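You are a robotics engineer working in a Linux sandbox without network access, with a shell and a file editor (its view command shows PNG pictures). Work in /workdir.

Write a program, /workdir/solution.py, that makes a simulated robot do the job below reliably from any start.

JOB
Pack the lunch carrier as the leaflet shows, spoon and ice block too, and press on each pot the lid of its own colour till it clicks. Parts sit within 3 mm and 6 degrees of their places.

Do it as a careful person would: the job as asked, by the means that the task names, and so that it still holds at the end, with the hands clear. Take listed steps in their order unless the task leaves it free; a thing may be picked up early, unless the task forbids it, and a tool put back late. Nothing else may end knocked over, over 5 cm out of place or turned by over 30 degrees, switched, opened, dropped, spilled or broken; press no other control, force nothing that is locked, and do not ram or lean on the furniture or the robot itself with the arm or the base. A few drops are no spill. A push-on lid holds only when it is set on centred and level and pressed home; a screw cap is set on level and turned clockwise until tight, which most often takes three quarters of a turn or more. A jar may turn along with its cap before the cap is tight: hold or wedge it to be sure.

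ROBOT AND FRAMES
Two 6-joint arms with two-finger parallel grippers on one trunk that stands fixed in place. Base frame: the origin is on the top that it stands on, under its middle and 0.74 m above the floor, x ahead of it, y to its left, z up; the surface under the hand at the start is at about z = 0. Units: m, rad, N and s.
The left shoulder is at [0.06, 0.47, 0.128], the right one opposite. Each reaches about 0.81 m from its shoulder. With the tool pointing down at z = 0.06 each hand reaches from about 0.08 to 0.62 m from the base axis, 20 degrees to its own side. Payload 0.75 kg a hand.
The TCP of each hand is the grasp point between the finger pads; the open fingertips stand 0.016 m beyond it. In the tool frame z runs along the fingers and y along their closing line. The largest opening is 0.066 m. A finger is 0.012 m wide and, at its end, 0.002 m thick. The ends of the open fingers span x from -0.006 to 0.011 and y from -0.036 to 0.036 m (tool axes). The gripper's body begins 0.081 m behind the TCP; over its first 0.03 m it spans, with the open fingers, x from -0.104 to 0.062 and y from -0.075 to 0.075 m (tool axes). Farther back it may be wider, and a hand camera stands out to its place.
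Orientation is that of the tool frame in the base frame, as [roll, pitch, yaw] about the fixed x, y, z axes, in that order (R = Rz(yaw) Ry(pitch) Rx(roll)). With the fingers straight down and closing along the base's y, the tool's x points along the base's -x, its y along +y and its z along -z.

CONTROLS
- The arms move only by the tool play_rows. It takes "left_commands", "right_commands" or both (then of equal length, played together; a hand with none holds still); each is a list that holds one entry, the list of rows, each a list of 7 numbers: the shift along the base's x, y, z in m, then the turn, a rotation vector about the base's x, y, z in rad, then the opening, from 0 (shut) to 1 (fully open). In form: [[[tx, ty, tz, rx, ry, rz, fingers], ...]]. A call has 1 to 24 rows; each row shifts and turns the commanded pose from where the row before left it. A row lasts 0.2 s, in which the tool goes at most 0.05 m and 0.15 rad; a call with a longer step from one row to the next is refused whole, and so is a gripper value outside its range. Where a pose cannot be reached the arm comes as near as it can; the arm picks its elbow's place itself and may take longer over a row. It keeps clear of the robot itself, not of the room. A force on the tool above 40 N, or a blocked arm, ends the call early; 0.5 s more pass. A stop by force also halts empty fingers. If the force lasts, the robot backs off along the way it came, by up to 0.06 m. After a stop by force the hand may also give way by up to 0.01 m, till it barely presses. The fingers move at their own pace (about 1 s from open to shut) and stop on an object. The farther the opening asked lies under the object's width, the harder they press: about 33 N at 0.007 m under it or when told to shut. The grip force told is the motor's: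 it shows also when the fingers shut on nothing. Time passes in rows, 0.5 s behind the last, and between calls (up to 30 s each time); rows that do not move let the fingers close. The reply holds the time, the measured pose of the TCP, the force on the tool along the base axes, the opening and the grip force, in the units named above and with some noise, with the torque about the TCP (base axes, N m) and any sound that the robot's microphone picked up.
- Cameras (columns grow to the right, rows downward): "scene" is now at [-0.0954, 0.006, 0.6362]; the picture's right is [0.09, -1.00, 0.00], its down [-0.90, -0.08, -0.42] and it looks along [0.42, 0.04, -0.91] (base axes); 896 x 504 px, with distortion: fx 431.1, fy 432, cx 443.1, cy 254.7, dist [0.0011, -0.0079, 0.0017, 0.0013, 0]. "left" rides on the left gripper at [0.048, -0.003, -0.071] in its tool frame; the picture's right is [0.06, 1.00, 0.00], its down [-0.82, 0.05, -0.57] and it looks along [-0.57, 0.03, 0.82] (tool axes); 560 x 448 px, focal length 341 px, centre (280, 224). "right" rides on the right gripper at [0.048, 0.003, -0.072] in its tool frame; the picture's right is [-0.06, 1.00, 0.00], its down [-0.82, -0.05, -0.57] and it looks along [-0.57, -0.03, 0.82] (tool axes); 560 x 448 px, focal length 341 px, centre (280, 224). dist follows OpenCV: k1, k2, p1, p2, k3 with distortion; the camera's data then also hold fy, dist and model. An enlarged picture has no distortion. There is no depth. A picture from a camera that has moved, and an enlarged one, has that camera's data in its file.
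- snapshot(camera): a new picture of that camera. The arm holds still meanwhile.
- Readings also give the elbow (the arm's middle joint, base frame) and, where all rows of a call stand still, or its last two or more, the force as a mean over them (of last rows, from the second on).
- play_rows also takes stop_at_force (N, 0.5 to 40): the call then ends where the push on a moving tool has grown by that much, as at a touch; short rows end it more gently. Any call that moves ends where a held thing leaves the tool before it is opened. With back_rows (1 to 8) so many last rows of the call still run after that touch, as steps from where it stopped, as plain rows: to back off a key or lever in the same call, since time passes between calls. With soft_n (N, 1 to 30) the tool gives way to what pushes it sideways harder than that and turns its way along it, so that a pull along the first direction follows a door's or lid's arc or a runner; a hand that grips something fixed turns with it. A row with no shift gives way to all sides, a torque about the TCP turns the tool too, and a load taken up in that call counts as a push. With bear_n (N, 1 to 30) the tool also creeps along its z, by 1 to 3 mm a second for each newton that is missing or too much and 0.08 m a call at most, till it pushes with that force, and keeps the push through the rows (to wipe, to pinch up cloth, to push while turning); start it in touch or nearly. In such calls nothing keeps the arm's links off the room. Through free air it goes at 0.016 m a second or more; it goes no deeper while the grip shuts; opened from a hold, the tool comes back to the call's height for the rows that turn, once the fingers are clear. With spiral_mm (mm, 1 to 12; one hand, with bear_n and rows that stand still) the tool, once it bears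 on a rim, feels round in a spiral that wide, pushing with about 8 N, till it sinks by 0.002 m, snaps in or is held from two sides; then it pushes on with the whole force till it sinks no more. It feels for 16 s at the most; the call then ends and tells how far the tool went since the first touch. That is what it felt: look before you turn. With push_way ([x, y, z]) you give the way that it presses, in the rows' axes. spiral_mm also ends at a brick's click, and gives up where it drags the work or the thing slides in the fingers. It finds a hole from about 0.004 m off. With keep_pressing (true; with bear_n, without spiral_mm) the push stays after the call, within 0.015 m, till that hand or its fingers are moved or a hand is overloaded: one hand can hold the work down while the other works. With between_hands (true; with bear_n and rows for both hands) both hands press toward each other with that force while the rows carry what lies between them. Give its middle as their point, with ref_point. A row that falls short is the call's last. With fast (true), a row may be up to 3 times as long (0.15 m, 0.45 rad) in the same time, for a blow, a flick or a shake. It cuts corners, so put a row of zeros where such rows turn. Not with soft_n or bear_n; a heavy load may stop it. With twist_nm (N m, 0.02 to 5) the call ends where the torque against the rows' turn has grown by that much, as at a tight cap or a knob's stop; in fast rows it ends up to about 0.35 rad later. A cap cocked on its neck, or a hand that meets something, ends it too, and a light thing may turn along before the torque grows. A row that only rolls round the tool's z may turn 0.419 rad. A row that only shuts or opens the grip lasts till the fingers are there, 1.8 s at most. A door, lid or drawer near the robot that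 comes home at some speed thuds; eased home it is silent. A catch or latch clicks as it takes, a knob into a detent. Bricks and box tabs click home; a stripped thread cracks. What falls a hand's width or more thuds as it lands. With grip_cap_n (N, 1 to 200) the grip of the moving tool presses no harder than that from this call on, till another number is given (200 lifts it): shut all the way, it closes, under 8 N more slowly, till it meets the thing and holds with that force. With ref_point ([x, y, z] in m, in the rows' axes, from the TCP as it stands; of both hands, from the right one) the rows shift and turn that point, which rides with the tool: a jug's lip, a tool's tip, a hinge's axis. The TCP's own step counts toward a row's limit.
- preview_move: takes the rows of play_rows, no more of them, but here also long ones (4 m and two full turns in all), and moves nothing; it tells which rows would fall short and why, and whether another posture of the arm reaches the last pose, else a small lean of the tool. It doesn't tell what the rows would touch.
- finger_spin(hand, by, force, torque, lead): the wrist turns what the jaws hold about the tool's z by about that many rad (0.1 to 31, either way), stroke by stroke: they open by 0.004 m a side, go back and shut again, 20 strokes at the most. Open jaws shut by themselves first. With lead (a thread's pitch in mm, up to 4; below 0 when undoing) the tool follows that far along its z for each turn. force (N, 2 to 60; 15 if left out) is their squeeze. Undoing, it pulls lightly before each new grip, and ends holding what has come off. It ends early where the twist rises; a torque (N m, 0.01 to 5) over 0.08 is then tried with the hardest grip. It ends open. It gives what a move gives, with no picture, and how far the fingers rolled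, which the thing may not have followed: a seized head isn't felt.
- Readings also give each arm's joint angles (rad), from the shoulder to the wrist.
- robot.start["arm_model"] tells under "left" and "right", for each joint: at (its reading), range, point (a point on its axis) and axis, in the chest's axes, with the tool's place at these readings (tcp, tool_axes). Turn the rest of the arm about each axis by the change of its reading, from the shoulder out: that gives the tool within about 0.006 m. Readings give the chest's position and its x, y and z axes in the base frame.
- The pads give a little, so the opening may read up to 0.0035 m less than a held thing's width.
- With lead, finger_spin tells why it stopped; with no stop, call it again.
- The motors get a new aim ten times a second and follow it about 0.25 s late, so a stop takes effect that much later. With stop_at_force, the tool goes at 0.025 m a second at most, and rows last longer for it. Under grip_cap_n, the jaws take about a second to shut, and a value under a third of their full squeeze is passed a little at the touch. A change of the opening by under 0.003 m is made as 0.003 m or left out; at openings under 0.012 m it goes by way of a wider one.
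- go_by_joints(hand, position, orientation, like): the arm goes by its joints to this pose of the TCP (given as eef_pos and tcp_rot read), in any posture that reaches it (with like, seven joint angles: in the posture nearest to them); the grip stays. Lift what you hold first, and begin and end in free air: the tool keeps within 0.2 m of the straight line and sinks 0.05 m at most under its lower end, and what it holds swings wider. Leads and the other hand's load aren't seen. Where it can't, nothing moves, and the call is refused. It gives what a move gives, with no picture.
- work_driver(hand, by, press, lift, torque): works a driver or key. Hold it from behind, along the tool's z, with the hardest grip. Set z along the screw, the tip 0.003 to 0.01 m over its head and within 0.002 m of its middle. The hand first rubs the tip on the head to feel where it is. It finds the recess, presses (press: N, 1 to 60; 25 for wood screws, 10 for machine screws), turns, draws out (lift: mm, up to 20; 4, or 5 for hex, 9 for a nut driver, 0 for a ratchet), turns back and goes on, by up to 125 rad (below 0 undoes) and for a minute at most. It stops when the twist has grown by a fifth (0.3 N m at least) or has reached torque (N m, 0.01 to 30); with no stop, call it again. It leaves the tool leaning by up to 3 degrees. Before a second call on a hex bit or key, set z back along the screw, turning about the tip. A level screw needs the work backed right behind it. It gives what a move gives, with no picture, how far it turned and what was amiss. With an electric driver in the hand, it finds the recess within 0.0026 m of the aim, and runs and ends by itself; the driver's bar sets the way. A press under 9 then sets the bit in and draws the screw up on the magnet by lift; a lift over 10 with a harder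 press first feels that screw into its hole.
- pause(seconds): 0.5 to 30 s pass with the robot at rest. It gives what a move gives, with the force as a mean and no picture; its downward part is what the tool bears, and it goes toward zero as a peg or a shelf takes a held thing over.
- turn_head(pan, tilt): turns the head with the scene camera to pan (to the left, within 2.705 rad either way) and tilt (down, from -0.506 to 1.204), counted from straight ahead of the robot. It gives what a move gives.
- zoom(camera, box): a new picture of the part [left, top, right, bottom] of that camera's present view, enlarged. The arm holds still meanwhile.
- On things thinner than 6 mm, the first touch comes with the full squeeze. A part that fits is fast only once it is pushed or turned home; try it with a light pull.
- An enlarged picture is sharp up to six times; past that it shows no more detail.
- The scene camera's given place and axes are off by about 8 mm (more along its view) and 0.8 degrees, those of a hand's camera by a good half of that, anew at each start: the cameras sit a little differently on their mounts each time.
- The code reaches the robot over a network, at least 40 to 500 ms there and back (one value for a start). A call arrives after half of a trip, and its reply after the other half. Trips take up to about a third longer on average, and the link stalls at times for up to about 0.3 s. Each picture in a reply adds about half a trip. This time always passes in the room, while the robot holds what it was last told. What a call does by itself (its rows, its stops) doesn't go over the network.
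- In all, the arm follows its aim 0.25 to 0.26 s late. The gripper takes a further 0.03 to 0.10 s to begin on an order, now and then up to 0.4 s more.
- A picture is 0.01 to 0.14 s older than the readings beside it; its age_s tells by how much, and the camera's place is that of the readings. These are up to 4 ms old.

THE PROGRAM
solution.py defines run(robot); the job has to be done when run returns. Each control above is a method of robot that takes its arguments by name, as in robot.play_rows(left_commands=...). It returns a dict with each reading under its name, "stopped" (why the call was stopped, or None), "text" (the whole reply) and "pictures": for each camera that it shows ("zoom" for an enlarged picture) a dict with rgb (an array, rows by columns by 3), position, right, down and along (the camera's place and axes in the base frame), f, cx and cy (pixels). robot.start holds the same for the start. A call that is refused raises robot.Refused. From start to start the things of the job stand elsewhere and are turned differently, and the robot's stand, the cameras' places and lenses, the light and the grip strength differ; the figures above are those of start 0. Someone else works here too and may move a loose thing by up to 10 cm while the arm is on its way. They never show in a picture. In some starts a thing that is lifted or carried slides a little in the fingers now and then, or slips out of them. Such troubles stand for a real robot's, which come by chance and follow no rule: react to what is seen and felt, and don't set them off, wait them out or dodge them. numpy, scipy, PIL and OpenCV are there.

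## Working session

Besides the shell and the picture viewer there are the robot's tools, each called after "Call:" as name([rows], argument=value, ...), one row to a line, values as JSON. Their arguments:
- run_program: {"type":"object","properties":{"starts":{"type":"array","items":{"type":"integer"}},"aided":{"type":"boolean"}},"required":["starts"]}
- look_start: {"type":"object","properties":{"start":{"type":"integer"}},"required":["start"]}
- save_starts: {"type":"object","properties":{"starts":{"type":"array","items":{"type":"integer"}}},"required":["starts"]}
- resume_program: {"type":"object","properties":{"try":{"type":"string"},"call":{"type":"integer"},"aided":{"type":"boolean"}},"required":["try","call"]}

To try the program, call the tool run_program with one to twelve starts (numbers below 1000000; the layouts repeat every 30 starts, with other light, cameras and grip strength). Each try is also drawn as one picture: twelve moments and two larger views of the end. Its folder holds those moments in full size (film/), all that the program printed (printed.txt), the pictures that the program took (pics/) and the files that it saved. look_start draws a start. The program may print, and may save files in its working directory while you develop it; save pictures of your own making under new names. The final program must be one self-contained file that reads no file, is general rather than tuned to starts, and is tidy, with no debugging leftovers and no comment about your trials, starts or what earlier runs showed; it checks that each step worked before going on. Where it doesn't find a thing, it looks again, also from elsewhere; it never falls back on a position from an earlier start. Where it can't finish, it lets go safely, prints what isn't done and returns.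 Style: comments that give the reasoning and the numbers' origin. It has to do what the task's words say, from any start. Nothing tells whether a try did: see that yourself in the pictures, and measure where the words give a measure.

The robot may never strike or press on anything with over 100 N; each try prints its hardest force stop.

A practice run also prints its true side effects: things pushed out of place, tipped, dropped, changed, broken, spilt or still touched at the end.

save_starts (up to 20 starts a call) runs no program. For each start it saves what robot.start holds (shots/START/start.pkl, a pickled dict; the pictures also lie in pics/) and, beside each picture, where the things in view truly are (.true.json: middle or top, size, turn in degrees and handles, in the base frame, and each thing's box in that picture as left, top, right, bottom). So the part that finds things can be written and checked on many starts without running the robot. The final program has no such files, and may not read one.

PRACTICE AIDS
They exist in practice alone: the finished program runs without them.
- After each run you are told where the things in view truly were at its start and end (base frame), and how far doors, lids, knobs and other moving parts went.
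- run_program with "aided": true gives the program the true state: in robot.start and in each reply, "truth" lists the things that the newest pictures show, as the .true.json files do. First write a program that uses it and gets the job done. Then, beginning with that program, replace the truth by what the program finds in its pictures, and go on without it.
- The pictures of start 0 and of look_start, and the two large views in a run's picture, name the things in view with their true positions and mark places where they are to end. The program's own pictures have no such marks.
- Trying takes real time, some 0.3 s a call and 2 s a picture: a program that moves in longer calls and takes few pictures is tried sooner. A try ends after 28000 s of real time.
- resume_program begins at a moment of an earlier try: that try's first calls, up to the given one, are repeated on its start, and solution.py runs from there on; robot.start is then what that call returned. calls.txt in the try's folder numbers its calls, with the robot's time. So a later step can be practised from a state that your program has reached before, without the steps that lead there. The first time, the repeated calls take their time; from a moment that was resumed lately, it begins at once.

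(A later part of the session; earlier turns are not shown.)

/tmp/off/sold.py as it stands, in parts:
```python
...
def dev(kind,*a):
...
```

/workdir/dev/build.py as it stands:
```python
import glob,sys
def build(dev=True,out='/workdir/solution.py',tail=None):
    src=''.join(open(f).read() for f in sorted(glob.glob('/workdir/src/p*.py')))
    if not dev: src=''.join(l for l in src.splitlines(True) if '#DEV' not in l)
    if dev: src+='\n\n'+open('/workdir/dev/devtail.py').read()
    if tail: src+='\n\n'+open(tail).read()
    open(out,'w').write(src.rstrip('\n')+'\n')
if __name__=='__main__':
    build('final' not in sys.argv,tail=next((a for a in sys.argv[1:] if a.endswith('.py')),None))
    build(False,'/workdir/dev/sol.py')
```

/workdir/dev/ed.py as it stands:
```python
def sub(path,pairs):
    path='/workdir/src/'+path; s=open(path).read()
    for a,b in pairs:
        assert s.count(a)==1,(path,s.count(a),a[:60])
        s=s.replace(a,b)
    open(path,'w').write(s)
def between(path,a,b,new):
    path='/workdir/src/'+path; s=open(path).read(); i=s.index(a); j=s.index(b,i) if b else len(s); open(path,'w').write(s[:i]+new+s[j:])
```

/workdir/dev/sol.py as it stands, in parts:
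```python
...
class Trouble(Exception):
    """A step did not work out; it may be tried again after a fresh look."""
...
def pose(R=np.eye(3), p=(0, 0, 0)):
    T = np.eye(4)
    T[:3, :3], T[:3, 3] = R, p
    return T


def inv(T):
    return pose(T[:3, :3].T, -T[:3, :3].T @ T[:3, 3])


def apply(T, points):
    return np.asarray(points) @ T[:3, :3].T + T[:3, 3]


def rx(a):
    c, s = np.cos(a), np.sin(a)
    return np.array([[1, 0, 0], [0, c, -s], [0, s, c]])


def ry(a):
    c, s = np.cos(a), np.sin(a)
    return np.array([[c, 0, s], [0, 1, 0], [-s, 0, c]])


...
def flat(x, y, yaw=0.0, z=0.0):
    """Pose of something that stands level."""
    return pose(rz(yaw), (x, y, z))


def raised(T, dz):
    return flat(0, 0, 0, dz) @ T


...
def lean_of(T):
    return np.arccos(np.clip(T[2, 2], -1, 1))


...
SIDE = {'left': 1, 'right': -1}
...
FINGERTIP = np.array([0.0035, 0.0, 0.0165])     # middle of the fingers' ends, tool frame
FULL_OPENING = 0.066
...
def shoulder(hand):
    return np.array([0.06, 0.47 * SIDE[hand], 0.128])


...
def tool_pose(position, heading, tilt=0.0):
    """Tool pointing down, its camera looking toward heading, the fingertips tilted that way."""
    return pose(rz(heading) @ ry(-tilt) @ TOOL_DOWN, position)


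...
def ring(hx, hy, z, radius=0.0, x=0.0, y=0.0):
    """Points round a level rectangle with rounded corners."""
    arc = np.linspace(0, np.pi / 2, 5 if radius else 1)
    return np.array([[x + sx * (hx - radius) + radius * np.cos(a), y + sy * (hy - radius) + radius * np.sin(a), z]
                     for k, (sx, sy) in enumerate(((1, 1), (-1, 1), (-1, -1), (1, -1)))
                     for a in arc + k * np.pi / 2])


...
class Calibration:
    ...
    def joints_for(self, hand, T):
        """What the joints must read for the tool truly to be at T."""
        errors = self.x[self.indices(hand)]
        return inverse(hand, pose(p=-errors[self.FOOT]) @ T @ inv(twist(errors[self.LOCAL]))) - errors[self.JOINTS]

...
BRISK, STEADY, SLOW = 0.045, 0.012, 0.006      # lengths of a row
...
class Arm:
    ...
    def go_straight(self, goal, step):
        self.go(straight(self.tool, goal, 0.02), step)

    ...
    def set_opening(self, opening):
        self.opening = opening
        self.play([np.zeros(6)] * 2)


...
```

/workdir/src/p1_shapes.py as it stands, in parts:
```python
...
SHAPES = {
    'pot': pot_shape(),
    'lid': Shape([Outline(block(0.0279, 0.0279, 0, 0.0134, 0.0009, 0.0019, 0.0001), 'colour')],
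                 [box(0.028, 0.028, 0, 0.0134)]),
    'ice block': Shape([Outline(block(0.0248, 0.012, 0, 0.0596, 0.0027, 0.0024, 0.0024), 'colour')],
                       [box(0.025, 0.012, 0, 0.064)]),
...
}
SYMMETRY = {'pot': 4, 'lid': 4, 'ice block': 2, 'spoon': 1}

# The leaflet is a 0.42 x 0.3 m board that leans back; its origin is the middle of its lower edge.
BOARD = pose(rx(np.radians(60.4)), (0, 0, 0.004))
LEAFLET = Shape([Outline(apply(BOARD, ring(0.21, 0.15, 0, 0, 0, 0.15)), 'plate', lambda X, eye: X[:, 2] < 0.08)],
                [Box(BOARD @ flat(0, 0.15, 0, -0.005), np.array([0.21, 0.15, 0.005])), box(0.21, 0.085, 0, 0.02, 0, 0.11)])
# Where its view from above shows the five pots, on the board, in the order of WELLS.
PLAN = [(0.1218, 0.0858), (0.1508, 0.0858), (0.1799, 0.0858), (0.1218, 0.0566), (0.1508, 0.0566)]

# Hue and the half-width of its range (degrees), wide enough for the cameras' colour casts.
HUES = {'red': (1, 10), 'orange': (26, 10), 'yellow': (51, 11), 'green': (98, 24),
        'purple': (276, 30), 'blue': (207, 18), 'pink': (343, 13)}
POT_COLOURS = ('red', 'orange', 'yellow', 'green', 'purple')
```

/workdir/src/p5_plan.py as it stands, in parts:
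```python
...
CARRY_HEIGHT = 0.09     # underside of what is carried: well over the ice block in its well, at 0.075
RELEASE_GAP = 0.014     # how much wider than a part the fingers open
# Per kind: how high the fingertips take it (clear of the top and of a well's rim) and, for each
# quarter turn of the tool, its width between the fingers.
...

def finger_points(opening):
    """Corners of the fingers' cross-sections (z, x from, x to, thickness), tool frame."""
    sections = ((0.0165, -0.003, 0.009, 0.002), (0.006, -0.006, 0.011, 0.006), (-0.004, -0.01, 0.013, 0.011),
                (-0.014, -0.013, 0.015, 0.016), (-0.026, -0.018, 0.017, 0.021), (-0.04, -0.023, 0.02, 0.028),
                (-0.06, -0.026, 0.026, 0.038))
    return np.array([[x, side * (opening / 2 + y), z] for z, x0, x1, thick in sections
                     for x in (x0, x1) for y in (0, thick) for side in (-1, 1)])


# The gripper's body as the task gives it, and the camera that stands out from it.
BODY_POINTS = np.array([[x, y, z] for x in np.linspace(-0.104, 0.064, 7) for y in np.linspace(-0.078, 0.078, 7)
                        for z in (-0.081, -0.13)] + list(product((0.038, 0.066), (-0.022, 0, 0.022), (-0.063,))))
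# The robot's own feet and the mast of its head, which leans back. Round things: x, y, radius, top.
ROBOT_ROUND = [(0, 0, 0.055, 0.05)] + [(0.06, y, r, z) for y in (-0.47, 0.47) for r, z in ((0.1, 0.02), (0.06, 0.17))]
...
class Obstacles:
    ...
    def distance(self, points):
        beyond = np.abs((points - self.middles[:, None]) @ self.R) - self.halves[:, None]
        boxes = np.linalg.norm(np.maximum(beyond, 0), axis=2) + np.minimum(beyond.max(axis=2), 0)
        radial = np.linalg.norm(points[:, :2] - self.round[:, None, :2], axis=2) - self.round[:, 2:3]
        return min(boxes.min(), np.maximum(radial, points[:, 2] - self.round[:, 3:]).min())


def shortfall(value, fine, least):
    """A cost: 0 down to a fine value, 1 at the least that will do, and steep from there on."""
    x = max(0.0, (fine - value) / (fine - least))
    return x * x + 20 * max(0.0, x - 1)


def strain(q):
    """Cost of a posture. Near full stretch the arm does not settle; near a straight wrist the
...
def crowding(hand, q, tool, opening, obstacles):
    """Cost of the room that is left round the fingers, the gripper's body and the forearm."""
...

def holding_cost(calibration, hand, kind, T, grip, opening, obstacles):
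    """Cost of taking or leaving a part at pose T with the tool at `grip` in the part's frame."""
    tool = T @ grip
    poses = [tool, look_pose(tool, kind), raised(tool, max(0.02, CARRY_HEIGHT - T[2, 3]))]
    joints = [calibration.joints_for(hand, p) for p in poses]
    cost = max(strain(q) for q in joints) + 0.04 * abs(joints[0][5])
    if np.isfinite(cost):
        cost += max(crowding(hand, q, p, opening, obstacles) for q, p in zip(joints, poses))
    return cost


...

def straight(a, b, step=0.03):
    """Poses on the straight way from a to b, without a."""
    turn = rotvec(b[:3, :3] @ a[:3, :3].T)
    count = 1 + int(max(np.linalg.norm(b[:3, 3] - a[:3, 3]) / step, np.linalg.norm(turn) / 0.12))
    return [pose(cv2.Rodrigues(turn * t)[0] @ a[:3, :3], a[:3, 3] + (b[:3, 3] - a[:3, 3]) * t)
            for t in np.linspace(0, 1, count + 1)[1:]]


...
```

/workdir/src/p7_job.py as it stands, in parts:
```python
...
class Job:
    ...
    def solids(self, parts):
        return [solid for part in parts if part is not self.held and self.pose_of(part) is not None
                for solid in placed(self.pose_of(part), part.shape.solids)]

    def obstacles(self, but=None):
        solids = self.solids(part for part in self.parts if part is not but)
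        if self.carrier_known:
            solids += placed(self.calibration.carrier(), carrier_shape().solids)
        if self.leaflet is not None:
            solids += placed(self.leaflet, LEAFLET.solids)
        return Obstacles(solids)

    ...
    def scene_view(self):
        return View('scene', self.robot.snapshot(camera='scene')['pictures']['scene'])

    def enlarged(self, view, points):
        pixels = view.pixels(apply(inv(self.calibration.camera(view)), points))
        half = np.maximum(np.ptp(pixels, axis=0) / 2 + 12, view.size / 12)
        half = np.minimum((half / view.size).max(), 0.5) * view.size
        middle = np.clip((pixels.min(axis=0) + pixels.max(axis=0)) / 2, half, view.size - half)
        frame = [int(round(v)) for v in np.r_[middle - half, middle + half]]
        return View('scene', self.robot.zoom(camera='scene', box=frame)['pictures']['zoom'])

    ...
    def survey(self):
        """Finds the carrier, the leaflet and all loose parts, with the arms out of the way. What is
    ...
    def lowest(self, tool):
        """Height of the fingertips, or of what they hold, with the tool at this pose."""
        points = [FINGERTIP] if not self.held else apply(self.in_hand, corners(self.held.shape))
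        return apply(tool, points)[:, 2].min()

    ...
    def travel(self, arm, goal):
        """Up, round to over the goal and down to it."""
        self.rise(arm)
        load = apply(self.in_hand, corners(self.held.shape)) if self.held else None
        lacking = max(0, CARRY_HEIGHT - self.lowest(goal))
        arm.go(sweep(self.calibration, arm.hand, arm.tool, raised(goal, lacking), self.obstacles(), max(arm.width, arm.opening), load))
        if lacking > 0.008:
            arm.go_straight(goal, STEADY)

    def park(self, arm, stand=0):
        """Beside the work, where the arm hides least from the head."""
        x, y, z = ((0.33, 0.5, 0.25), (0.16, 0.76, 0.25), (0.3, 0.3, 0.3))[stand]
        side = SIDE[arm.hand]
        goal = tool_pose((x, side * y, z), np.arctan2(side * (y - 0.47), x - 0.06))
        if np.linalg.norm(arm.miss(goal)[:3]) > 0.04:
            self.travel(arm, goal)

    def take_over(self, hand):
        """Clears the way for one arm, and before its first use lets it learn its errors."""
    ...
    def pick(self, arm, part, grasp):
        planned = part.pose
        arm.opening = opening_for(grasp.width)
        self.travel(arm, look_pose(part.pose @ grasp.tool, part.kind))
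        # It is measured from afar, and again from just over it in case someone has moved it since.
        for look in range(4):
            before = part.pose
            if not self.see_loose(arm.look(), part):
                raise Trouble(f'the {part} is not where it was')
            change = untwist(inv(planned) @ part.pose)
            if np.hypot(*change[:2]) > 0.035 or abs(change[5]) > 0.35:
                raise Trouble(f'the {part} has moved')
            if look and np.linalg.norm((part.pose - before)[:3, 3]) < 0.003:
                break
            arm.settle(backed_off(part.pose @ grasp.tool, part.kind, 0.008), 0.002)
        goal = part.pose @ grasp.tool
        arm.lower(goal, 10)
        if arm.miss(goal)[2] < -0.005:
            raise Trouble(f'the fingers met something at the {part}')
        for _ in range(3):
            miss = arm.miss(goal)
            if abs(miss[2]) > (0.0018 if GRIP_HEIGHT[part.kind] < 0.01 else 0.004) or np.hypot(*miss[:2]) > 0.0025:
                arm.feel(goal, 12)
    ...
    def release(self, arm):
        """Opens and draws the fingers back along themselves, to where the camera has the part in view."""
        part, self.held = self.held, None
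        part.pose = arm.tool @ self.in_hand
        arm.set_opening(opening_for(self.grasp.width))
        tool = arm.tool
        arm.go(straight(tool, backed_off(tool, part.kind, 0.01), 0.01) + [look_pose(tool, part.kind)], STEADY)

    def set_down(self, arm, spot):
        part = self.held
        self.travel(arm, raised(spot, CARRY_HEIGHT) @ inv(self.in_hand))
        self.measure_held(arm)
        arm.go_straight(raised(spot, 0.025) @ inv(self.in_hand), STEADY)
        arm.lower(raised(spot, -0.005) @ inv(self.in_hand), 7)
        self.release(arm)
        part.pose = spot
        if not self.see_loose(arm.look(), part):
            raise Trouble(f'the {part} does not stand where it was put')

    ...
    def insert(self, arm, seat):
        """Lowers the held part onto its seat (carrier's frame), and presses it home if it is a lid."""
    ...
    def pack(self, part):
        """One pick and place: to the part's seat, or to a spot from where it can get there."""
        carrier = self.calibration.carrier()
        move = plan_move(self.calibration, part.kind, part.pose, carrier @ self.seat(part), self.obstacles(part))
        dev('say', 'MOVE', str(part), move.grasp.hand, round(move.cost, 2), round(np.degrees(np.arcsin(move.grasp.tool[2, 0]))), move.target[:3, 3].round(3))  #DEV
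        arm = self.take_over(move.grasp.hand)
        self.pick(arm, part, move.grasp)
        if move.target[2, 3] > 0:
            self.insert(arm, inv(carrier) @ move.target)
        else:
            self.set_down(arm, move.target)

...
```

View /workdir/runs/015_start13/body.png

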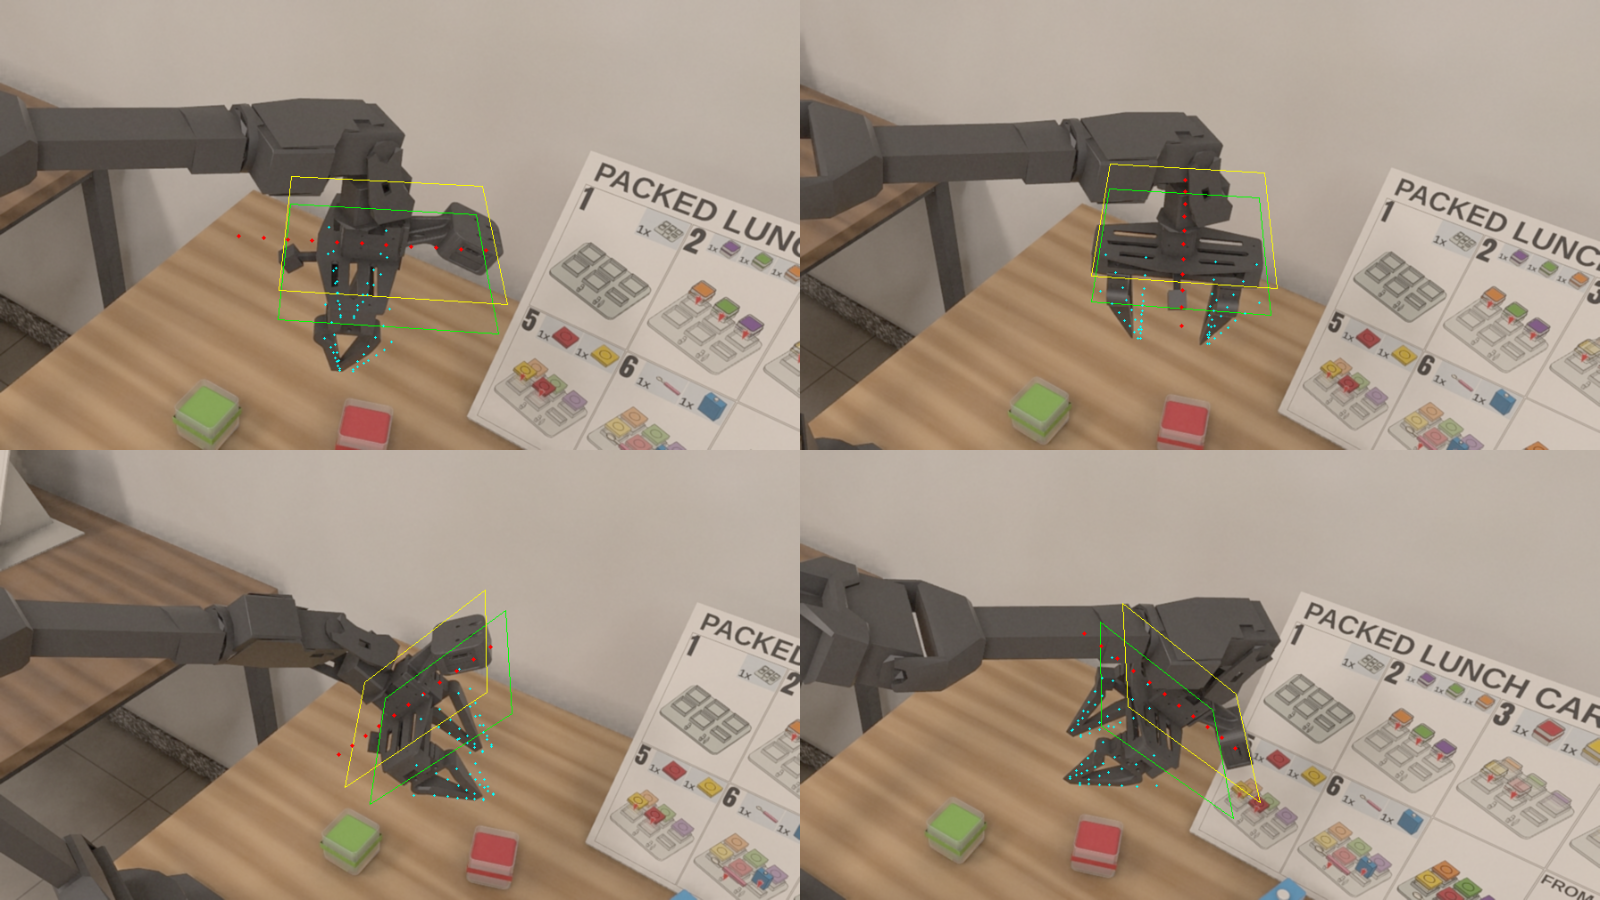

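```bash
cd /workdir; cp -r src /tmp/src_014; cat > /tmp/e3.py <<'E'
import sys; sys.path.insert(0,'/workdir/dev')
from ed import *
sub('p1_shapes.py',[("SYMMETRY = {'pot': 4, 'lid': 4, 'ice block': 2, 'spoon': 1}\n",'''SYMMETRY = {'pot': 4, 'lid': 4, 'ice block': 2, 'spoon': 1}
FACES = [np.eye(3), ry(np.pi / 2), ry(-np.pi / 2), rx(np.pi / 2), rx(-np.pi / 2), rx(np.pi)]


def upright(T):
    return lean_of(T) < np.pi / 4


def resting(kind, T):
    """A frame under the middle of a part at pose T, its z along the part's most nearly vertical
    axis, given in the part's frame; and the part's half sizes along its axes."""
    body, R = SHAPES[kind].solids[0], max(FACES, key=lambda R: T[2, :3] @ R[:, 2])
    half = np.abs(R.T) @ body.half
    return body.pose @ pose(R, -half[2] * R[:, 2]), half


def corners(shape):
    """Points on the upper and lower face of a shape's solids."""
    grid = np.array(list(product((-1, -0.5, 0, 0.5, 1), (-1, 0, 1), (-1, 1))))
    return np.vstack([apply(b.pose, grid * b.half) for b in shape.solids])


CORNERS = {kind: corners(shape) for kind, shape in SHAPES.items()}


def heights(kind, T):
    return apply(T, CORNERS[kind])[:, 2]

''')])
between('p5_plan.py','# Per kind: how high','def finger_points','''# How high the fingertips take an upright part: clear of the top and of a well's rim.
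GRIP_HEIGHT = {'pot': 0.022, 'lid': 0.004, 'ice block': 0.038, 'spoon': 0.003}
# Tilting the tool about its closing line keeps the part level and gains up to 0.1 m of reach.
TILTS = np.radians([0, 8, -8, 15, -15, 22, -22, 29, 38])

Grasp = namedtuple('Grasp', 'hand tool width')      # tool: the tool's pose in the part's frame
Move = namedtuple('Move', 'cost grasp target')      # target: where the part is to go
NO_MOVE = Move(np.inf, None, None)


def opening_for(width):
    return min(FULL_OPENING, width + RELEASE_GAP)


def grasp_of(kind, T, hand, quarter, tilt, slide=0.0):
    """A grasp from above on a part that lies as at T; None if the pads would not meet two of its sides."""
    frame, half = resting(kind, T)
    height = (GRIP_HEIGHT[kind] if upright(T) else max(0.003, half[2] - 0.004)) + 0.004 * abs(tilt)
    tool = frame @ tool_pose((slide, 0, height), quarter * np.pi / 2, tilt) @ pose(p=-FINGERTIP)
    width = 2 * half[1 - quarter % 2]
    return Grasp(hand, tool, width) if width < 0.06 and abs(tool[2, 1]) < 0.5 else None


def backed_off(tool, kind, T, gap, aside=0.0):
    """From a grasp on a part at T, back along the fingers till their tips are `gap` over its top."""
    back = (heights(kind, T).max() + gap - apply(tool, FINGERTIP)[2]) / max(-tool[2, 2], 0.7)
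    return tool @ pose(p=(aside, 0, -back))


def look_pose(tool, kind, T):
    """Where the camera has a part in the middle of its free view, and some of its surroundings."""
    return backed_off(tool, kind, T, 0.045, 0.015)


''')
between('p5_plan.py',"# The gripper's body as the task","# The robot's own feet",'''# Within the bounds that the task gives, the gripper's body is a cross: the fingers' rail, a bracket
# on one side of it and the camera on the other. The wrist follows.
BODY_POINTS = np.array([*product((-0.036, 0, 0.036), np.linspace(-0.078, 0.078, 7), (-0.075, -0.12)),
                        *product((-0.106, -0.07), (-0.03, 0, 0.03), (-0.081, -0.135)),
                        *product((0.04, 0.066), (-0.016, 0.016), (-0.063, -0.095)),
                        *product((-0.04, 0.04), (-0.04, 0.04), (-0.165,))])
''')
between('p5_plan.py','def holding_cost','def straight(','''def holding_cost(calibration, kind, T, grasp, obstacles):
    """Cost of taking or leaving a part at pose T with this grasp."""
    tool = T @ grasp.tool
    poses = [tool, look_pose(tool, kind, T), raised(tool, max(0.02, CARRY_HEIGHT - heights(kind, T).min()))]
    joints = [calibration.joints_for(grasp.hand, p) for p in poses]
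    cost = max(strain(q) for q in joints) + 0.04 * abs(joints[0][5])
    if np.isfinite(cost):
        cost += max(crowding(grasp.hand, q, p, opening_for(grasp.width), obstacles) for q, p in zip(joints, poses))
    return cost


def hands_near(T):
    return [hand for hand in SIDE if np.linalg.norm(T[:3, 3] - shoulder(hand)) < 0.75]


def grasp_options(calibration, kind, T, obstacles):
    """The cheapest grasp on a part at pose T, with its cost, in each class of grasps. Those of one
    class differ only by the part's symmetry. The spoon can also be taken off its handle's middle."""
    options, classes = {}, 4 // SYMMETRY[kind] if upright(T) else 4
    for hand, quarter, tilt, slide in product(hands_near(T), range(4), TILTS, (0, -0.014, 0.014) if kind == 'spoon' else (0,)):
        grasp, key = grasp_of(kind, T, hand, quarter, tilt, slide), (hand, quarter % classes, tilt, slide)
        if grasp:
            cost = holding_cost(calibration, kind, T, grasp, obstacles) + (tilt / 0.5) ** 2 + 10 * abs(slide)
            if cost < options.get(key, (np.inf,))[0]:
                options[key] = cost, grasp
    return options


def best_move(at_source, at_target, target):
    """The cheapest grasp that serves at both ends."""
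    moves = [Move(cost + at_target[key][0], grasp, target @ at_target[key][1].tool @ inv(grasp.tool))
             for key, (cost, grasp) in at_source.items() if key in at_target]
    return min(moves, key=lambda move: move.cost, default=NO_MOVE)


def free_spots(kind, T, obstacles, hands, most):
    """Poses on the bare top, with 25 mm of room round it, for a part that lies as at T; first those
    that these hands reach best, at 0.4 m from their shoulders."""
    def stretch(place):
        return max(abs(np.linalg.norm(shoulder(hand)[:2] - place) - 0.4) for hand in hands) + 0.2 * abs(place[0] - 0.25)
    spots, lying = [], inv(resting(kind, T)[0])
    for x, y in sorted(product(np.arange(0.0, 0.52, 0.03), np.arange(-0.54, 0.55, 0.03)), key=stretch):
        for yaw in np.arange(0, 2 * np.pi / (SYMMETRY[kind] if upright(T) else 1) - 0.01, np.pi / 6):
            if obstacles.distance(apply(flat(x, y, yaw) @ lying, CORNERS[kind])) > 0.025:
                spots.append(flat(x, y, yaw) @ lying)
        if len(spots) >= most:
            break
    return spots


def righting_grasps(calibration, kind, T, obstacles):
    """Ways to turn a tumbled part up: taken with the tool tilted one way, it is put down with the
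    tool tilted the other. A quarter turn rights what lies on its side. What lies upside down gets
    110 degrees: a flat thing then settles right side up, a pot on its side.
    In each move the target is only the new attitude."""
    turn, moves = np.radians(110 if T[2, 2] < -0.7 else 90), []
    for hand, quarter, way, share in product(hands_near(T), range(4), (-1, 1), (0.35, 0.42, 0.5, 0.58)):
        grasp = grasp_of(kind, T, hand, quarter, way * share * turn)
        if grasp:
            turned = tool_pose((0, 0, 0), 0, way * (share - 1) * turn) @ inv(grasp.tool)
            if lean_of(turned) < lean_of(T) - 0.6 * turn:
                moves.append(Move(holding_cost(calibration, kind, T, grasp, obstacles) + 20 * (share - 0.5) ** 2, grasp, turned))
    return sorted(moves, key=lambda move: move.cost)


def put_aside(calibration, kind, grasp, attitude, obstacles):
    """The best move to some free spot for a part that is held so and is to come down in this attitude."""
    middle = apply(attitude, SHAPES[kind].solids[0].pose[:3, 3])
    landed = pose(p=-np.r_[middle[:2], heights(kind, attitude).min()]) @ attitude
    places = {tuple(spot[:2, 3]) for spot in free_spots(kind, np.eye(4), obstacles, [grasp.hand], 120)}
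    targets = [flat(x, y, yaw) @ landed for x, y in places for yaw in np.arange(0, 2 * np.pi, np.pi / 6)]
    moves = [Move(holding_cost(calibration, kind, T, grasp, obstacles) +
                  shortfall(obstacles.distance(apply(T, CORNERS[kind])), 0.06, 0.02), grasp, T) for T in targets]
    return min(moves, key=lambda move: move.cost, default=NO_MOVE)


def plan_move(calibration, kind, source, target, obstacles):
    """The next move for a part: to its target or, if it lies tumbled, to right it. If no one grasp
    serves well for that, to a spot on the top where it can be taken anew, mostly by the other hand."""
    at_source = grasp_options(calibration, kind, source, obstacles)
    at_target = grasp_options(calibration, kind, target, obstacles) if upright(source) else at_source
    if upright(source):
        best = best_move(at_source, at_target, target)
    else:
        best = NO_MOVE
        for move in righting_grasps(calibration, kind, source, obstacles)[:4]:
            if move.cost < best.cost:
                aside = put_aside(calibration, kind, move.grasp, move.target, obstacles)
                best = min(best, aside._replace(cost=aside.cost + move.cost), key=lambda move: move.cost)
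    total, detour = best.cost, 2.0      # what a second pick and place is worth in cost
    if total > detour and at_source and at_target:
        hands = [min(options.values(), key=lambda option: option[0])[1].hand for options in (at_source, at_target)]
        for spot in free_spots(kind, source, obstacles, hands, 90):
            at_spot = grasp_options(calibration, kind, spot, obstacles)
            first = best_move(at_source, at_spot, spot)
            if first.cost + detour < total:
                onward = ([best_move(at_spot, at_target, target)] if upright(source) else
                          righting_grasps(calibration, kind, spot, obstacles)) + [NO_MOVE]
                if first.cost + onward[0].cost + detour < total:
                    total, best = first.cost + onward[0].cost + detour, first
    if total > 14:
        raise Trouble(f'no arm has room to move the {kind}')
    return best


''')
sub('p7_job.py',[
("apply(self.in_hand, corners(self.held.shape))\n","apply(self.in_hand, CORNERS[self.held.kind])\n"),
("apply(self.in_hand, corners(self.held.shape)) if","apply(self.in_hand, CORNERS[self.held.kind]) if"),
("look_pose(part.pose @ grasp.tool, part.kind))","look_pose(part.pose @ grasp.tool, part.kind, part.pose))"),
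("backed_off(part.pose @ grasp.tool, part.kind, 0.008)","backed_off(part.pose @ grasp.tool, part.kind, part.pose, 0.008)"),
("backed_off(tool, part.kind, 0.01), 0.01) + [look_pose(tool, part.kind)]","backed_off(tool, part.kind, part.pose, 0.01), 0.01) + [look_pose(tool, part.kind, part.pose)]"),
("if move.target[2, 3] > 0:","if heights(part.kind, move.target).min() > 0.005:"),
])
E
python /tmp/e3.py; python dev/build.py; cat dev/t_plan.py
```

```text
from t_find import *
import collections
PL={'orange':0,'green':1,'purple':2,'yellow':3,'red':4}
nrel=0; tilts=collections.Counter()
for s in range(30):
    tr={t['name']:t for t in json.load(open(f'/workdir/shots/{s}/pics/000_scene.true.json'))['things']}
    cal=Calibration(); C=truthT(tr['lunch carrier']); L=truthT(tr['leaflet'])@flat(0,-.09)
    parts=[]
    for n,t in tr.items():
        k=kindof(n)
        if not k: continue
        c=COL.get(n,n.split()[0]); w=PL.get(c,5)
        seat=SPOON_SEAT if k=='spoon' else flat(*WELLS[w],0,PLATE_TOP+(0.035 if k=='lid' else 0))
        parts.append([{'pot':0,'lid':1,'spoon':2,'ice block':3}[k],w,k,c,truthT(t),C@seat])
    parts.sort(key=lambda p:p[:2]); out=''; t0=time.time()
    for p in parts:
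        ob=Obstacles(placed(C,carrier_shape().solids)+placed(L,LEAFLET.solids)+[b for o in parts if o is not p and not (p[2]=='lid' and o[2]=='pot' and o[3]==p[3]) for b in placed(o[4],SHAPES[o[2]].solids)])
        for k in range(3):
            try: m=plan_move(cal,p[2],p[4],p[5],ob)
            except Trouble as e: out+=f' {p[3]}{p[2][0]}:FAIL'; break
            p[4]=m.target; done=np.linalg.norm(m.target[:3,3]-p[5][:3,3])<1e-6
            tl=round(np.degrees(np.arccos(-m.grasp.tool[2,2]))); tilts[tl]+=1
            if not done: nrel+=1
            if not done or m.cost>1.5: out+=f" {p[3][:3]}{p[2][0]}:{m.grasp.hand[0]}{tl}{'' if done else 'R'}={m.cost:.1f}"
            if done: break
        p[4]=p[5]
    print(s,f'{time.time()-t0:.0f}s',out)
print(nrel,tilts)
```

```bash
cd /workdir; sed -i 's/raised(spot, -0.005)/raised(spot, -0.003)/' src/p7_job.py; cat > /tmp/exp_tip.py <<'E'
def tip(job,part,turn,quarters=range(4),drop=0):
    ob=job.obstacles(part); moves=[]
    for hand,q,way,t in product(hands_near(part.pose),quarters,(-1,1),(.6,.75,.9)):
        g=grasp_of(part.kind,part.pose,hand,q,way*t)
        if g: moves.append(Move(holding_cost(job.calibration,part.kind,part.pose,g,ob)+2*abs(t-turn/2),g,tool_pose((0,0,0),0,way*(t-turn))@inv(g.tool)))
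    m=min(moves,key=lambda m:m.cost)
    if drop:
        ts=[flat(x,y,yaw,drop)@m.target for x,y in {tuple(s[:2,3]) for s in free_spots(part.kind,np.eye(4),ob,[m.grasp.hand],150)} for yaw in np.arange(0,6.2,.52)]
        ts=[pose(p=(0,0,0))@pose(p=-m.target[:3,3]*0)@T for T in ts]
        T=min(ts,key=lambda T:strain(job.calibration.joints_for(m.grasp.hand,T@m.grasp.tool))+shortfall(ob.distance(apply(raised(T,-drop),CORNERS[part.kind])),.09,.02)+crowding(m.grasp.hand,job.calibration.joints_for(m.grasp.hand,T@m.grasp.tool),T@m.grasp.tool,.066,ob)); a=Move(0,m.grasp,T)
    else: a=put_aside(job.calibration,part.kind,m.grasp,m.target,ob)
    dev('say','TIP',str(part),m.grasp.hand,round(m.cost,1),round(a.cost,1),a.target[:3,3].round(3))
    if m.cost>10 or a.cost>10: return
    arm=job.take_over(m.grasp.hand); job.pick(arm,part,m.grasp)
    if drop:
        job.travel(arm,raised(a.target,.06)@inv(job.in_hand)); arm.go_straight(a.target@inv(job.in_hand),STEADY); job.held=None; arm.set_opening(.066); part.pose=flat(*a.target[:2,3])
        arm.go_straight(raised(arm.tool,.06),STEADY)
    else:
        try: job.set_down(arm,a.target)
        except Trouble as e: dev('say','T',e)
def shoot(job,parts):
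    for arm in job.arms.values(): job.park(arm)
    v=job.scene_view(); out=[]
    for p in parts:
        z=job.enlarged(v,p.pose[:3,3]+ring(.06,.06,0)); out.append(cv2.resize(np.uint8(z.rgb)[...,::-1],(448,252)))
    while len(out)%3: out.append(out[-1]*0)
    cv2.imwrite('tip.png',np.vstack([np.hstack(out[k:k+3]) for k in range(0,len(out),3)]))
def _run(robot):
    job=Job(robot); job.survey(); P=job.parts; done=[]
    for k,turn,qs,drop in ((0,1.57,range(4),0),(1,1.57,range(4),0),(2,2.5,range(4),.085),(5,1.92,range(4),0),(6,1.92,range(4),0),(7,1.57,range(4),0),(10,2.1,range(4),0),(11,1.57,(1,3) if robot.start['left_eef_pos'][0]*1e4%2<1 else (0,2),0)):
        try: tip(job,P[k],turn,qs,drop); done.append(P[k])
        except Trouble as e:
            dev('say','TROUBLE',e)
            for arm in job.arms.values(): arm.set_opening(.066)
            job.held=None
    shoot(job,[p for p in done if p.pose is not None]); dev('mark','end')
E
python dev/build.py /tmp/exp_tip.py; sed -i 's/^for s in range(30)/for s in range(30)/; s/np.linalg.norm(m.target\[:3,3\]-p\[5\]\[:3,3\])<1e-6/np.linalg.norm(m.target[:3,3]-p[5][:3,3])<1e-4/' dev/t_plan.py; cd dev; time python t_plan.py 2>&1 | cut -c1-170 | tail -32
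```

```text
0 1s  oral:r22=1.8
1 19s  grep:l0R=0.0 purp:l0R=0.0 redp:l0R=0.0
2 6s  oral:r0R=0.0 yell:r22=1.8 pins:r15=2.0
3 14s  grep:l0R=0.0 blui:l0R=0.0
4 8s  pins:r8=2.1
5 1s  purp:l22=1.8
6 12s  pins:r22=2.5
7 12s  yelp:l22=1.7 pins:r0R=0.0
8 8s  oral:r0R=0.0
9 1s 
10 19s  grep:l0R=0.0 purp:l0R=0.0 redp:l22=1.6 blui:l0R=0.0
11 14s  purp:l0R=0.0 oral:r0R=0.0
12 13s  purl:r22=1.5 pins:r0R=0.1
13 9s  pins:r15=4.2 blui:r22=1.6
14 1s  purp:l22=1.8
15 1s  oral:r22=1.9
16 8s  purp:l22=1.6 oral:r0R=0.0
17 1s 
18 7s  oral:r0R=0.0
19 2s 
20 9s  redp:l15=1.5 blui:l15R=0.6
21 17s  purp:l0R=0.0 oral:r22=1.5 blui:l0R=0.0
22 2s 
23 16s  grep:l0R=0.0 redp:l22=1.7 blui:l0R=0.0
24 14s  purp:l0R=0.0 oral:r0R=0.0
25 14s  purl:r22=1.8 pins:r0R=0.0
26 12s  pins:r0R=0.1
27 9s  yell:r0R=0.0
28 2s 
29 14s  oral:r0R=0.0 yell:r0R=0.0 pins:r15=1.6
28 Counter({0: 244, 8: 81, 15: 39, 22: 24})
real	4m28.262s
user	4m27.174s
sys	0m0.048s
```

Call:
run_program(starts=[8,14,11], aided=true)

```text
start 8: the program ran to its end; ended at 256 s after 119 calls; force stops 1, the hardest at 54 N; side effects: none; picture: runs/016_start8/film.png
truly, at the start (base frame, m): lunch carrier middle [0.327, 0.023, 0.014], turned -89.0 degrees; carrot pot middle [0.275, 0.34, 0.022], turned 61.0 degrees; pea pot middle [0.045, 0.288, 0.022], turned 3.0 degrees; plum pot middle [0.151, -0.073, 0.022], turned 86.0 degrees; mango pot middle [0.352, 0.242, 0.022], turned 121.0 degrees; beetroot pot middle [0.449, 0.255, 0.022], turned -2.0 degrees; ice block middle [0.598, 0.32, 0.032], turned 51.0 degrees; feeding spoon middle [0.5, -0.425, 0.006], turned 86.0 degrees; orange pot lid middle [0.372, -0.282, 0.007], turned -107.0 degrees; green pot lid middle [0.234, -0.236, 0.007], turned 79.0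 degrees; purple pot lid middle [0.346, -0.386, 0.007], turned -125.0 degrees; yellow pot lid middle [0.211, -0.399, 0.007], turned 44.0 degrees; red pot lid middle [0.346, -0.159, 0.007], turned 8.0 degrees; leaflet middle [0.586, -0.061, 0.133], turned -82.0 degrees
truly, at the end (base frame, m): lunch carrier middle [0.327, 0.023, 0.014], turned -89.0 degrees; carrot pot middle [0.479, 0.393, 0.025], turned 121.0 degrees; pea pot middle [0.512, 0.542, 0.025], turned 61.0 degrees; plum pot middle [0.094, -0.25, 0.025], turned -88.0 degrees; mango pot middle [0.352, 0.242, 0.022], turned 121.0 degrees; beetroot pot middle [0.449, 0.255, 0.022], turned -2.0 degrees; ice block middle [0.121, 0.096, 0.025], turned 150.0 degrees; feeding spoon middle [0.5, -0.425, 0.006], turned 86.0 degrees; orange pot lid middle [0.372, -0.282, 0.007], turned -107.0 degrees; green pot lid middle [0.234, -0.236, 0.007], turned 79.0 degrees; purple pot lid middle [0.358, -0.51, 0.028], turned 30.0 degrees; yellow pot lid middle [0.211, -0.399, 0.007], turned 44.0 degrees; red pot lid middle [0.346, -0.159, 0.007], turned 8.0 degrees
real 197 cpu 8 pics 34

start 14: the program ran to its end; ended at 233 s after 116 calls; force stops 0; side effects: none; picture: runs/016_start14/film.png
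truly, at the start (base frame, m): lunch carrier middle [0.306, 0.0, 0.014], turned -90.0 degrees; carrot pot middle [0.245, 0.265, 0.022], turned 35.0 degrees; pea pot middle [0.326, 0.176, 0.022], turned 45.0 degrees; plum pot middle [0.425, 0.351, 0.022], turned -17.0 degrees; mango pot middle [0.125, -0.008, 0.022], turned 176.0 degrees; beetroot pot middle [0.351, 0.278, 0.022], turned 175.0 degrees; ice block middle [0.146, 0.318, 0.032], turned -110.0 degrees; feeding spoon middle [0.429, -0.394, 0.006], turned -87.0 degrees; orange pot lid middle [0.393, -0.233, 0.007], turned 39.0 degrees; green pot lid middle [0.181, -0.361, 0.007], turned -78.0 degrees; purple pot lid middle [0.321, -0.351, 0.007], turned -56.0 degrees; yellow pot lid middle [0.297, -0.223, 0.007], turned 90.0 degrees; red pot lid middle [0.552, -0.351, 0.007], turned -50.0 degrees; leaflet middle [0.572, 0.014, 0.133], turned -88.0 degrees
truly, at the end (base frame, m): lunch carrier middle [0.306, 0.0, 0.014], turned -90.0 degrees; carrot pot middle [0.51, 0.536, 0.025], turned 152.0 degrees; pea pot middle [0.088, 0.122, 0.025], turned -31.0 degrees; plum pot middle [0.294, 0.371, 0.022], turned 153.0 degrees; mango pot middle [0.125, -0.008, 0.022], turned 176.0 degrees; beetroot pot middle [0.351, 0.278, 0.022], turned 175.0 degrees; ice block middle [0.449, 0.359, 0.012], turned -150.0 degrees; feeding spoon middle [0.429, -0.394, 0.006], turned -87.0 degrees; orange pot lid middle [0.393, -0.233, 0.007], turned 39.0 degrees; green pot lid middle [0.181, -0.361, 0.007], turned -78.0 degrees; purple pot lid middle [0.33, -0.542, 0.028], turned -60.0 degrees; yellow pot lid middle [0.297, -0.223, 0.007], turned 90.0 degrees; red pot lid middle [0.552, -0.351, 0.007], turned -50.0 degrees
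real 185 cpu 9 pics 34

start 11: the program ran to its end; ended at 169 s after 79 calls; force stops 1, the hardest at 48 N; side effects: none; picture: runs/016_start11/film.png
truly, at the start (base frame, m): lunch carrier middle [0.351, -0.004, 0.014], turned -93.0 degrees; carrot pot middle [0.388, 0.202, 0.022], turned 159.0 degrees; pea pot middle [0.146, 0.335, 0.022], turned -50.0 degrees; plum pot middle [0.252, 0.271, 0.022], turned 83.0 degrees; mango pot middle [0.261, 0.416, 0.022], turned 105.0 degrees; beetroot pot middle [0.523, 0.352, 0.022], turned 87.0 degrees; ice block middle [0.213, 0.198, 0.032], turned -66.0 degrees; feeding spoon middle [0.369, -0.432, 0.006], turned 98.0 degrees; orange pot lid middle [0.289, -0.196, 0.007], turned -73.0 degrees; green pot lid middle [0.191, -0.061, 0.007], turned 18.0 degrees; purple pot lid middle [0.317, -0.302, 0.007], turned 9.0 degrees; yellow pot lid middle [0.181, -0.26, 0.007], turned -77.0 degrees; red pot lid middle [0.418, -0.271, 0.007], turned -152.0 degrees; leaflet middle [0.597, -0.001, 0.133], turned -93.0 degrees
truly, at the end (base frame, m): lunch carrier middle [0.351, -0.004, 0.014], turned -93.0 degrees; carrot pot middle [0.434, 0.172, 0.022], turned 158.0 degrees; pea pot middle [0.482, 0.54, 0.025], turned 60.0 degrees; plum pot middle [0.277, 0.288, 0.022], turned 148.0 degrees; mango pot middle [0.261, 0.416, 0.022], turned 105.0 degrees; beetroot pot middle [0.523, 0.352, 0.022], turned 87.0 degrees; ice block middle [0.149, 0.09, 0.012], turned 150.0 degrees; feeding spoon middle [0.369, -0.432, 0.006], turned 98.0 degrees; orange pot lid middle [0.289, -0.196, 0.007], turned -73.0 degrees; green pot lid middle [0.191, -0.061, 0.007], turned 18.0 degrees; purple pot lid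 middle [0.317, -0.302, 0.007], turned 9.0 degrees; yellow pot lid middle [0.181, -0.26, 0.007], turned -77.0 degrees; red pot lid middle [0.418, -0.271, 0.007], turned -152.0 degrees
real 131 cpu 9 pics 24
```

```bash
cd /workdir; for s in 8 14 11; do echo == $s; grep -v "  mv \|as much as\|TRUE\|fit \|plan\|survey" runs/016_start$s/dev.txt | cut -c1-150; done; python - <<'E'
import cv2,numpy as np
ims=[cv2.imread(f'/workdir/runs/016_start{s}/tip.png') for s in (8,14,11)]
tiles=[im[r*252:(r+1)*252,c*448+74:(c+1)*448-74] for im in ims for r in range(im.shape[0]//252) for c in range(3)]
tiles=[t for t in tiles if t.max()>0]
while len(tiles)%5: tiles.append(tiles[0]*0)
cv2.imwrite('/workdir/dev/a.png',np.vstack([np.hstack(tiles[k:k+5]) for k in range(0,len(tiles),5)]))
E
```

```text
== 8
[5] TIP orange pot left 0.1 0.1 [0.491 0.371 0.025]
[19] picked orange pot 0.049 [ 1.5 -0.5  0.4 -2.8 -3.7  1.5]
[27] T the orange pot does not stand where it was put
[27] TIP green pot left 0.1 0.1 [0.529 0.529 0.025]
[36] picked green pot 0.049 [ 1.3 -1.2 -0.6 -2.9  2.8  3.1]
[48] T the green pot does not stand where it was put
[48] TIP purple pot right 1.3 0 [ 0.087 -0.165  0.111]
[65] picked purple pot 0.049 [ 0.   0.8  0.6  0.4  2.7 -0. ]
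[69]   TEXT stopped in row 6 (right hand): the force on the tool passed its limit at 54 N (the readings are from after the stop); the commanded pose i
[69] TROUBLE stopped in row 6 (right hand): the force on the tool passed its limit at 54 N (the readings are from after the stop); the commanded pose 
[71]   TEXT heard: thud
[71] TIP orange lid right 0.6 61.9 [ 0.095 -0.147  0.031]
[71] TIP green lid right 0.5 61.9 [ 0.216 -0.21   0.031]
[71] TIP purple lid right 0.2 0.4 [ 0.357 -0.504  0.028]
[80] picked purple lid 0.0553 [ 1.7 -0.2  1.3 -0.5 -5.6  0.7]
[90] T the purple lid does not stand where it was put
[90] TIP pink spoon right 0.7 77.0 [ 0.453 -0.454  0.045]
[90] TIP blue ice block left 6.5 0.2 [0.148 0.074 0.025]
[99] picked blue ice block 0.0232 [ 1.6  0.1  1.7 -4.2 -6.1  0.9]
[108] T the blue ice block does not stand where it was put
== 14
[5] TIP orange pot left 0.1 0.1 [0.529 0.529 0.025]
[18] picked orange pot 0.0491 [-0.1  1.7 -0.7  9.8  0.1  0.7]
[29] T the orange pot does not stand where it was put
[29] TIP green pot left 0.4 0.2 [0.109 0.109 0.025]
[37] picked green pot 0.0491 [ 0.  -1.1  0.7  1.7 -0.2 -1.6]
[46] T the green pot does not stand where it was put
[46] TIP purple pot left 0.9 0 [0.39  0.418 0.109]
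[56] picked purple pot 0.0491 [ 0.6 -0.3  1.4 -2.5  1.1  0.2]
[59]   TEXT heard: thud
[59]   TEXT stopped in row 21 (left hand): the held thing left the tool; the commanded pose is now the measured one
[59] TROUBLE stopped in row 21 (left hand): the held thing left the tool; the commanded pose is now the measured one
[61] TIP orange lid right 0.6 61.9 [ 0.333 -0.505  0.031]
[61] TIP green lid right 0.6 61.9 [ 0.333 -0.505  0.031]
[61] TIP purple lid right 0.2 0.4 [ 0.327 -0.534  0.028]
[77] picked purple lid 0.0553 [ 0.5 -0.8 -1.1  3.1  4.9  2.1]
[90] T the purple lid does not stand where it was put
[90] TIP pink spoon right 0.7 77.0 [ 0.453 -0.506  0.045]
[90] TIP blue ice block left 0.1 0.2 [0.466 0.332 0.012]
[98] picked blue ice block 0.0491 [ 0.1 -0.1 -0.5 -1.2 -1.9  1. ]
[106] T the blue ice block does not stand where it was put
== 11
[5] TIP orange pot left 0.1 0.1 [0.39  0.188 0.025]
[18] TROUBLE the orange pot has moved
[20] TIP green pot left 0.1 0.1 [0.499 0.529 0.025]
[30] picked green pot 0.0491 [-0.4 -1.5 -0.3 -1.2  0.9 -2.5]
[38] T the green pot does not stand where it was put
[38] TIP purple pot left 0.9 0 [0.347 0.297 0.109]
[46] picked purple pot 0.0491 [-0.2 -1.6 -1.  -1.5  3.2  9.9]
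[50]   TEXT stopped in row 8 (left hand): the force on the tool passed its limit at 48 N (the readings are from after the stop); the commanded pose is
[50] TROUBLE stopped in row 8 (left hand): the force on the tool passed its limit at 48 N (the readings are from after the stop); the commanded pose i
[51]   TEXT heard: thud
[52] TIP orange lid right 0.5 61.9 [ 0.095 -0.147  0.031]
[52] TIP green lid right 0.8 93.1 [ 0.156 -0.12   0.031]
[52] TIP purple lid right 0.5 21.5 [ 0.024 -0.153  0.028]
[52] TIP pink spoon right 0.7 77.0 [ 0.453 -0.454  0.045]
[52] TIP blue ice block left 0.1 0.2 [0.134 0.062 0.012]
[61] picked blue ice block 0.0491 [ 1.  -1.2 -0.1 -3.  -0.1 -0.7]
[70] T the blue ice block does not stand where it was put
```

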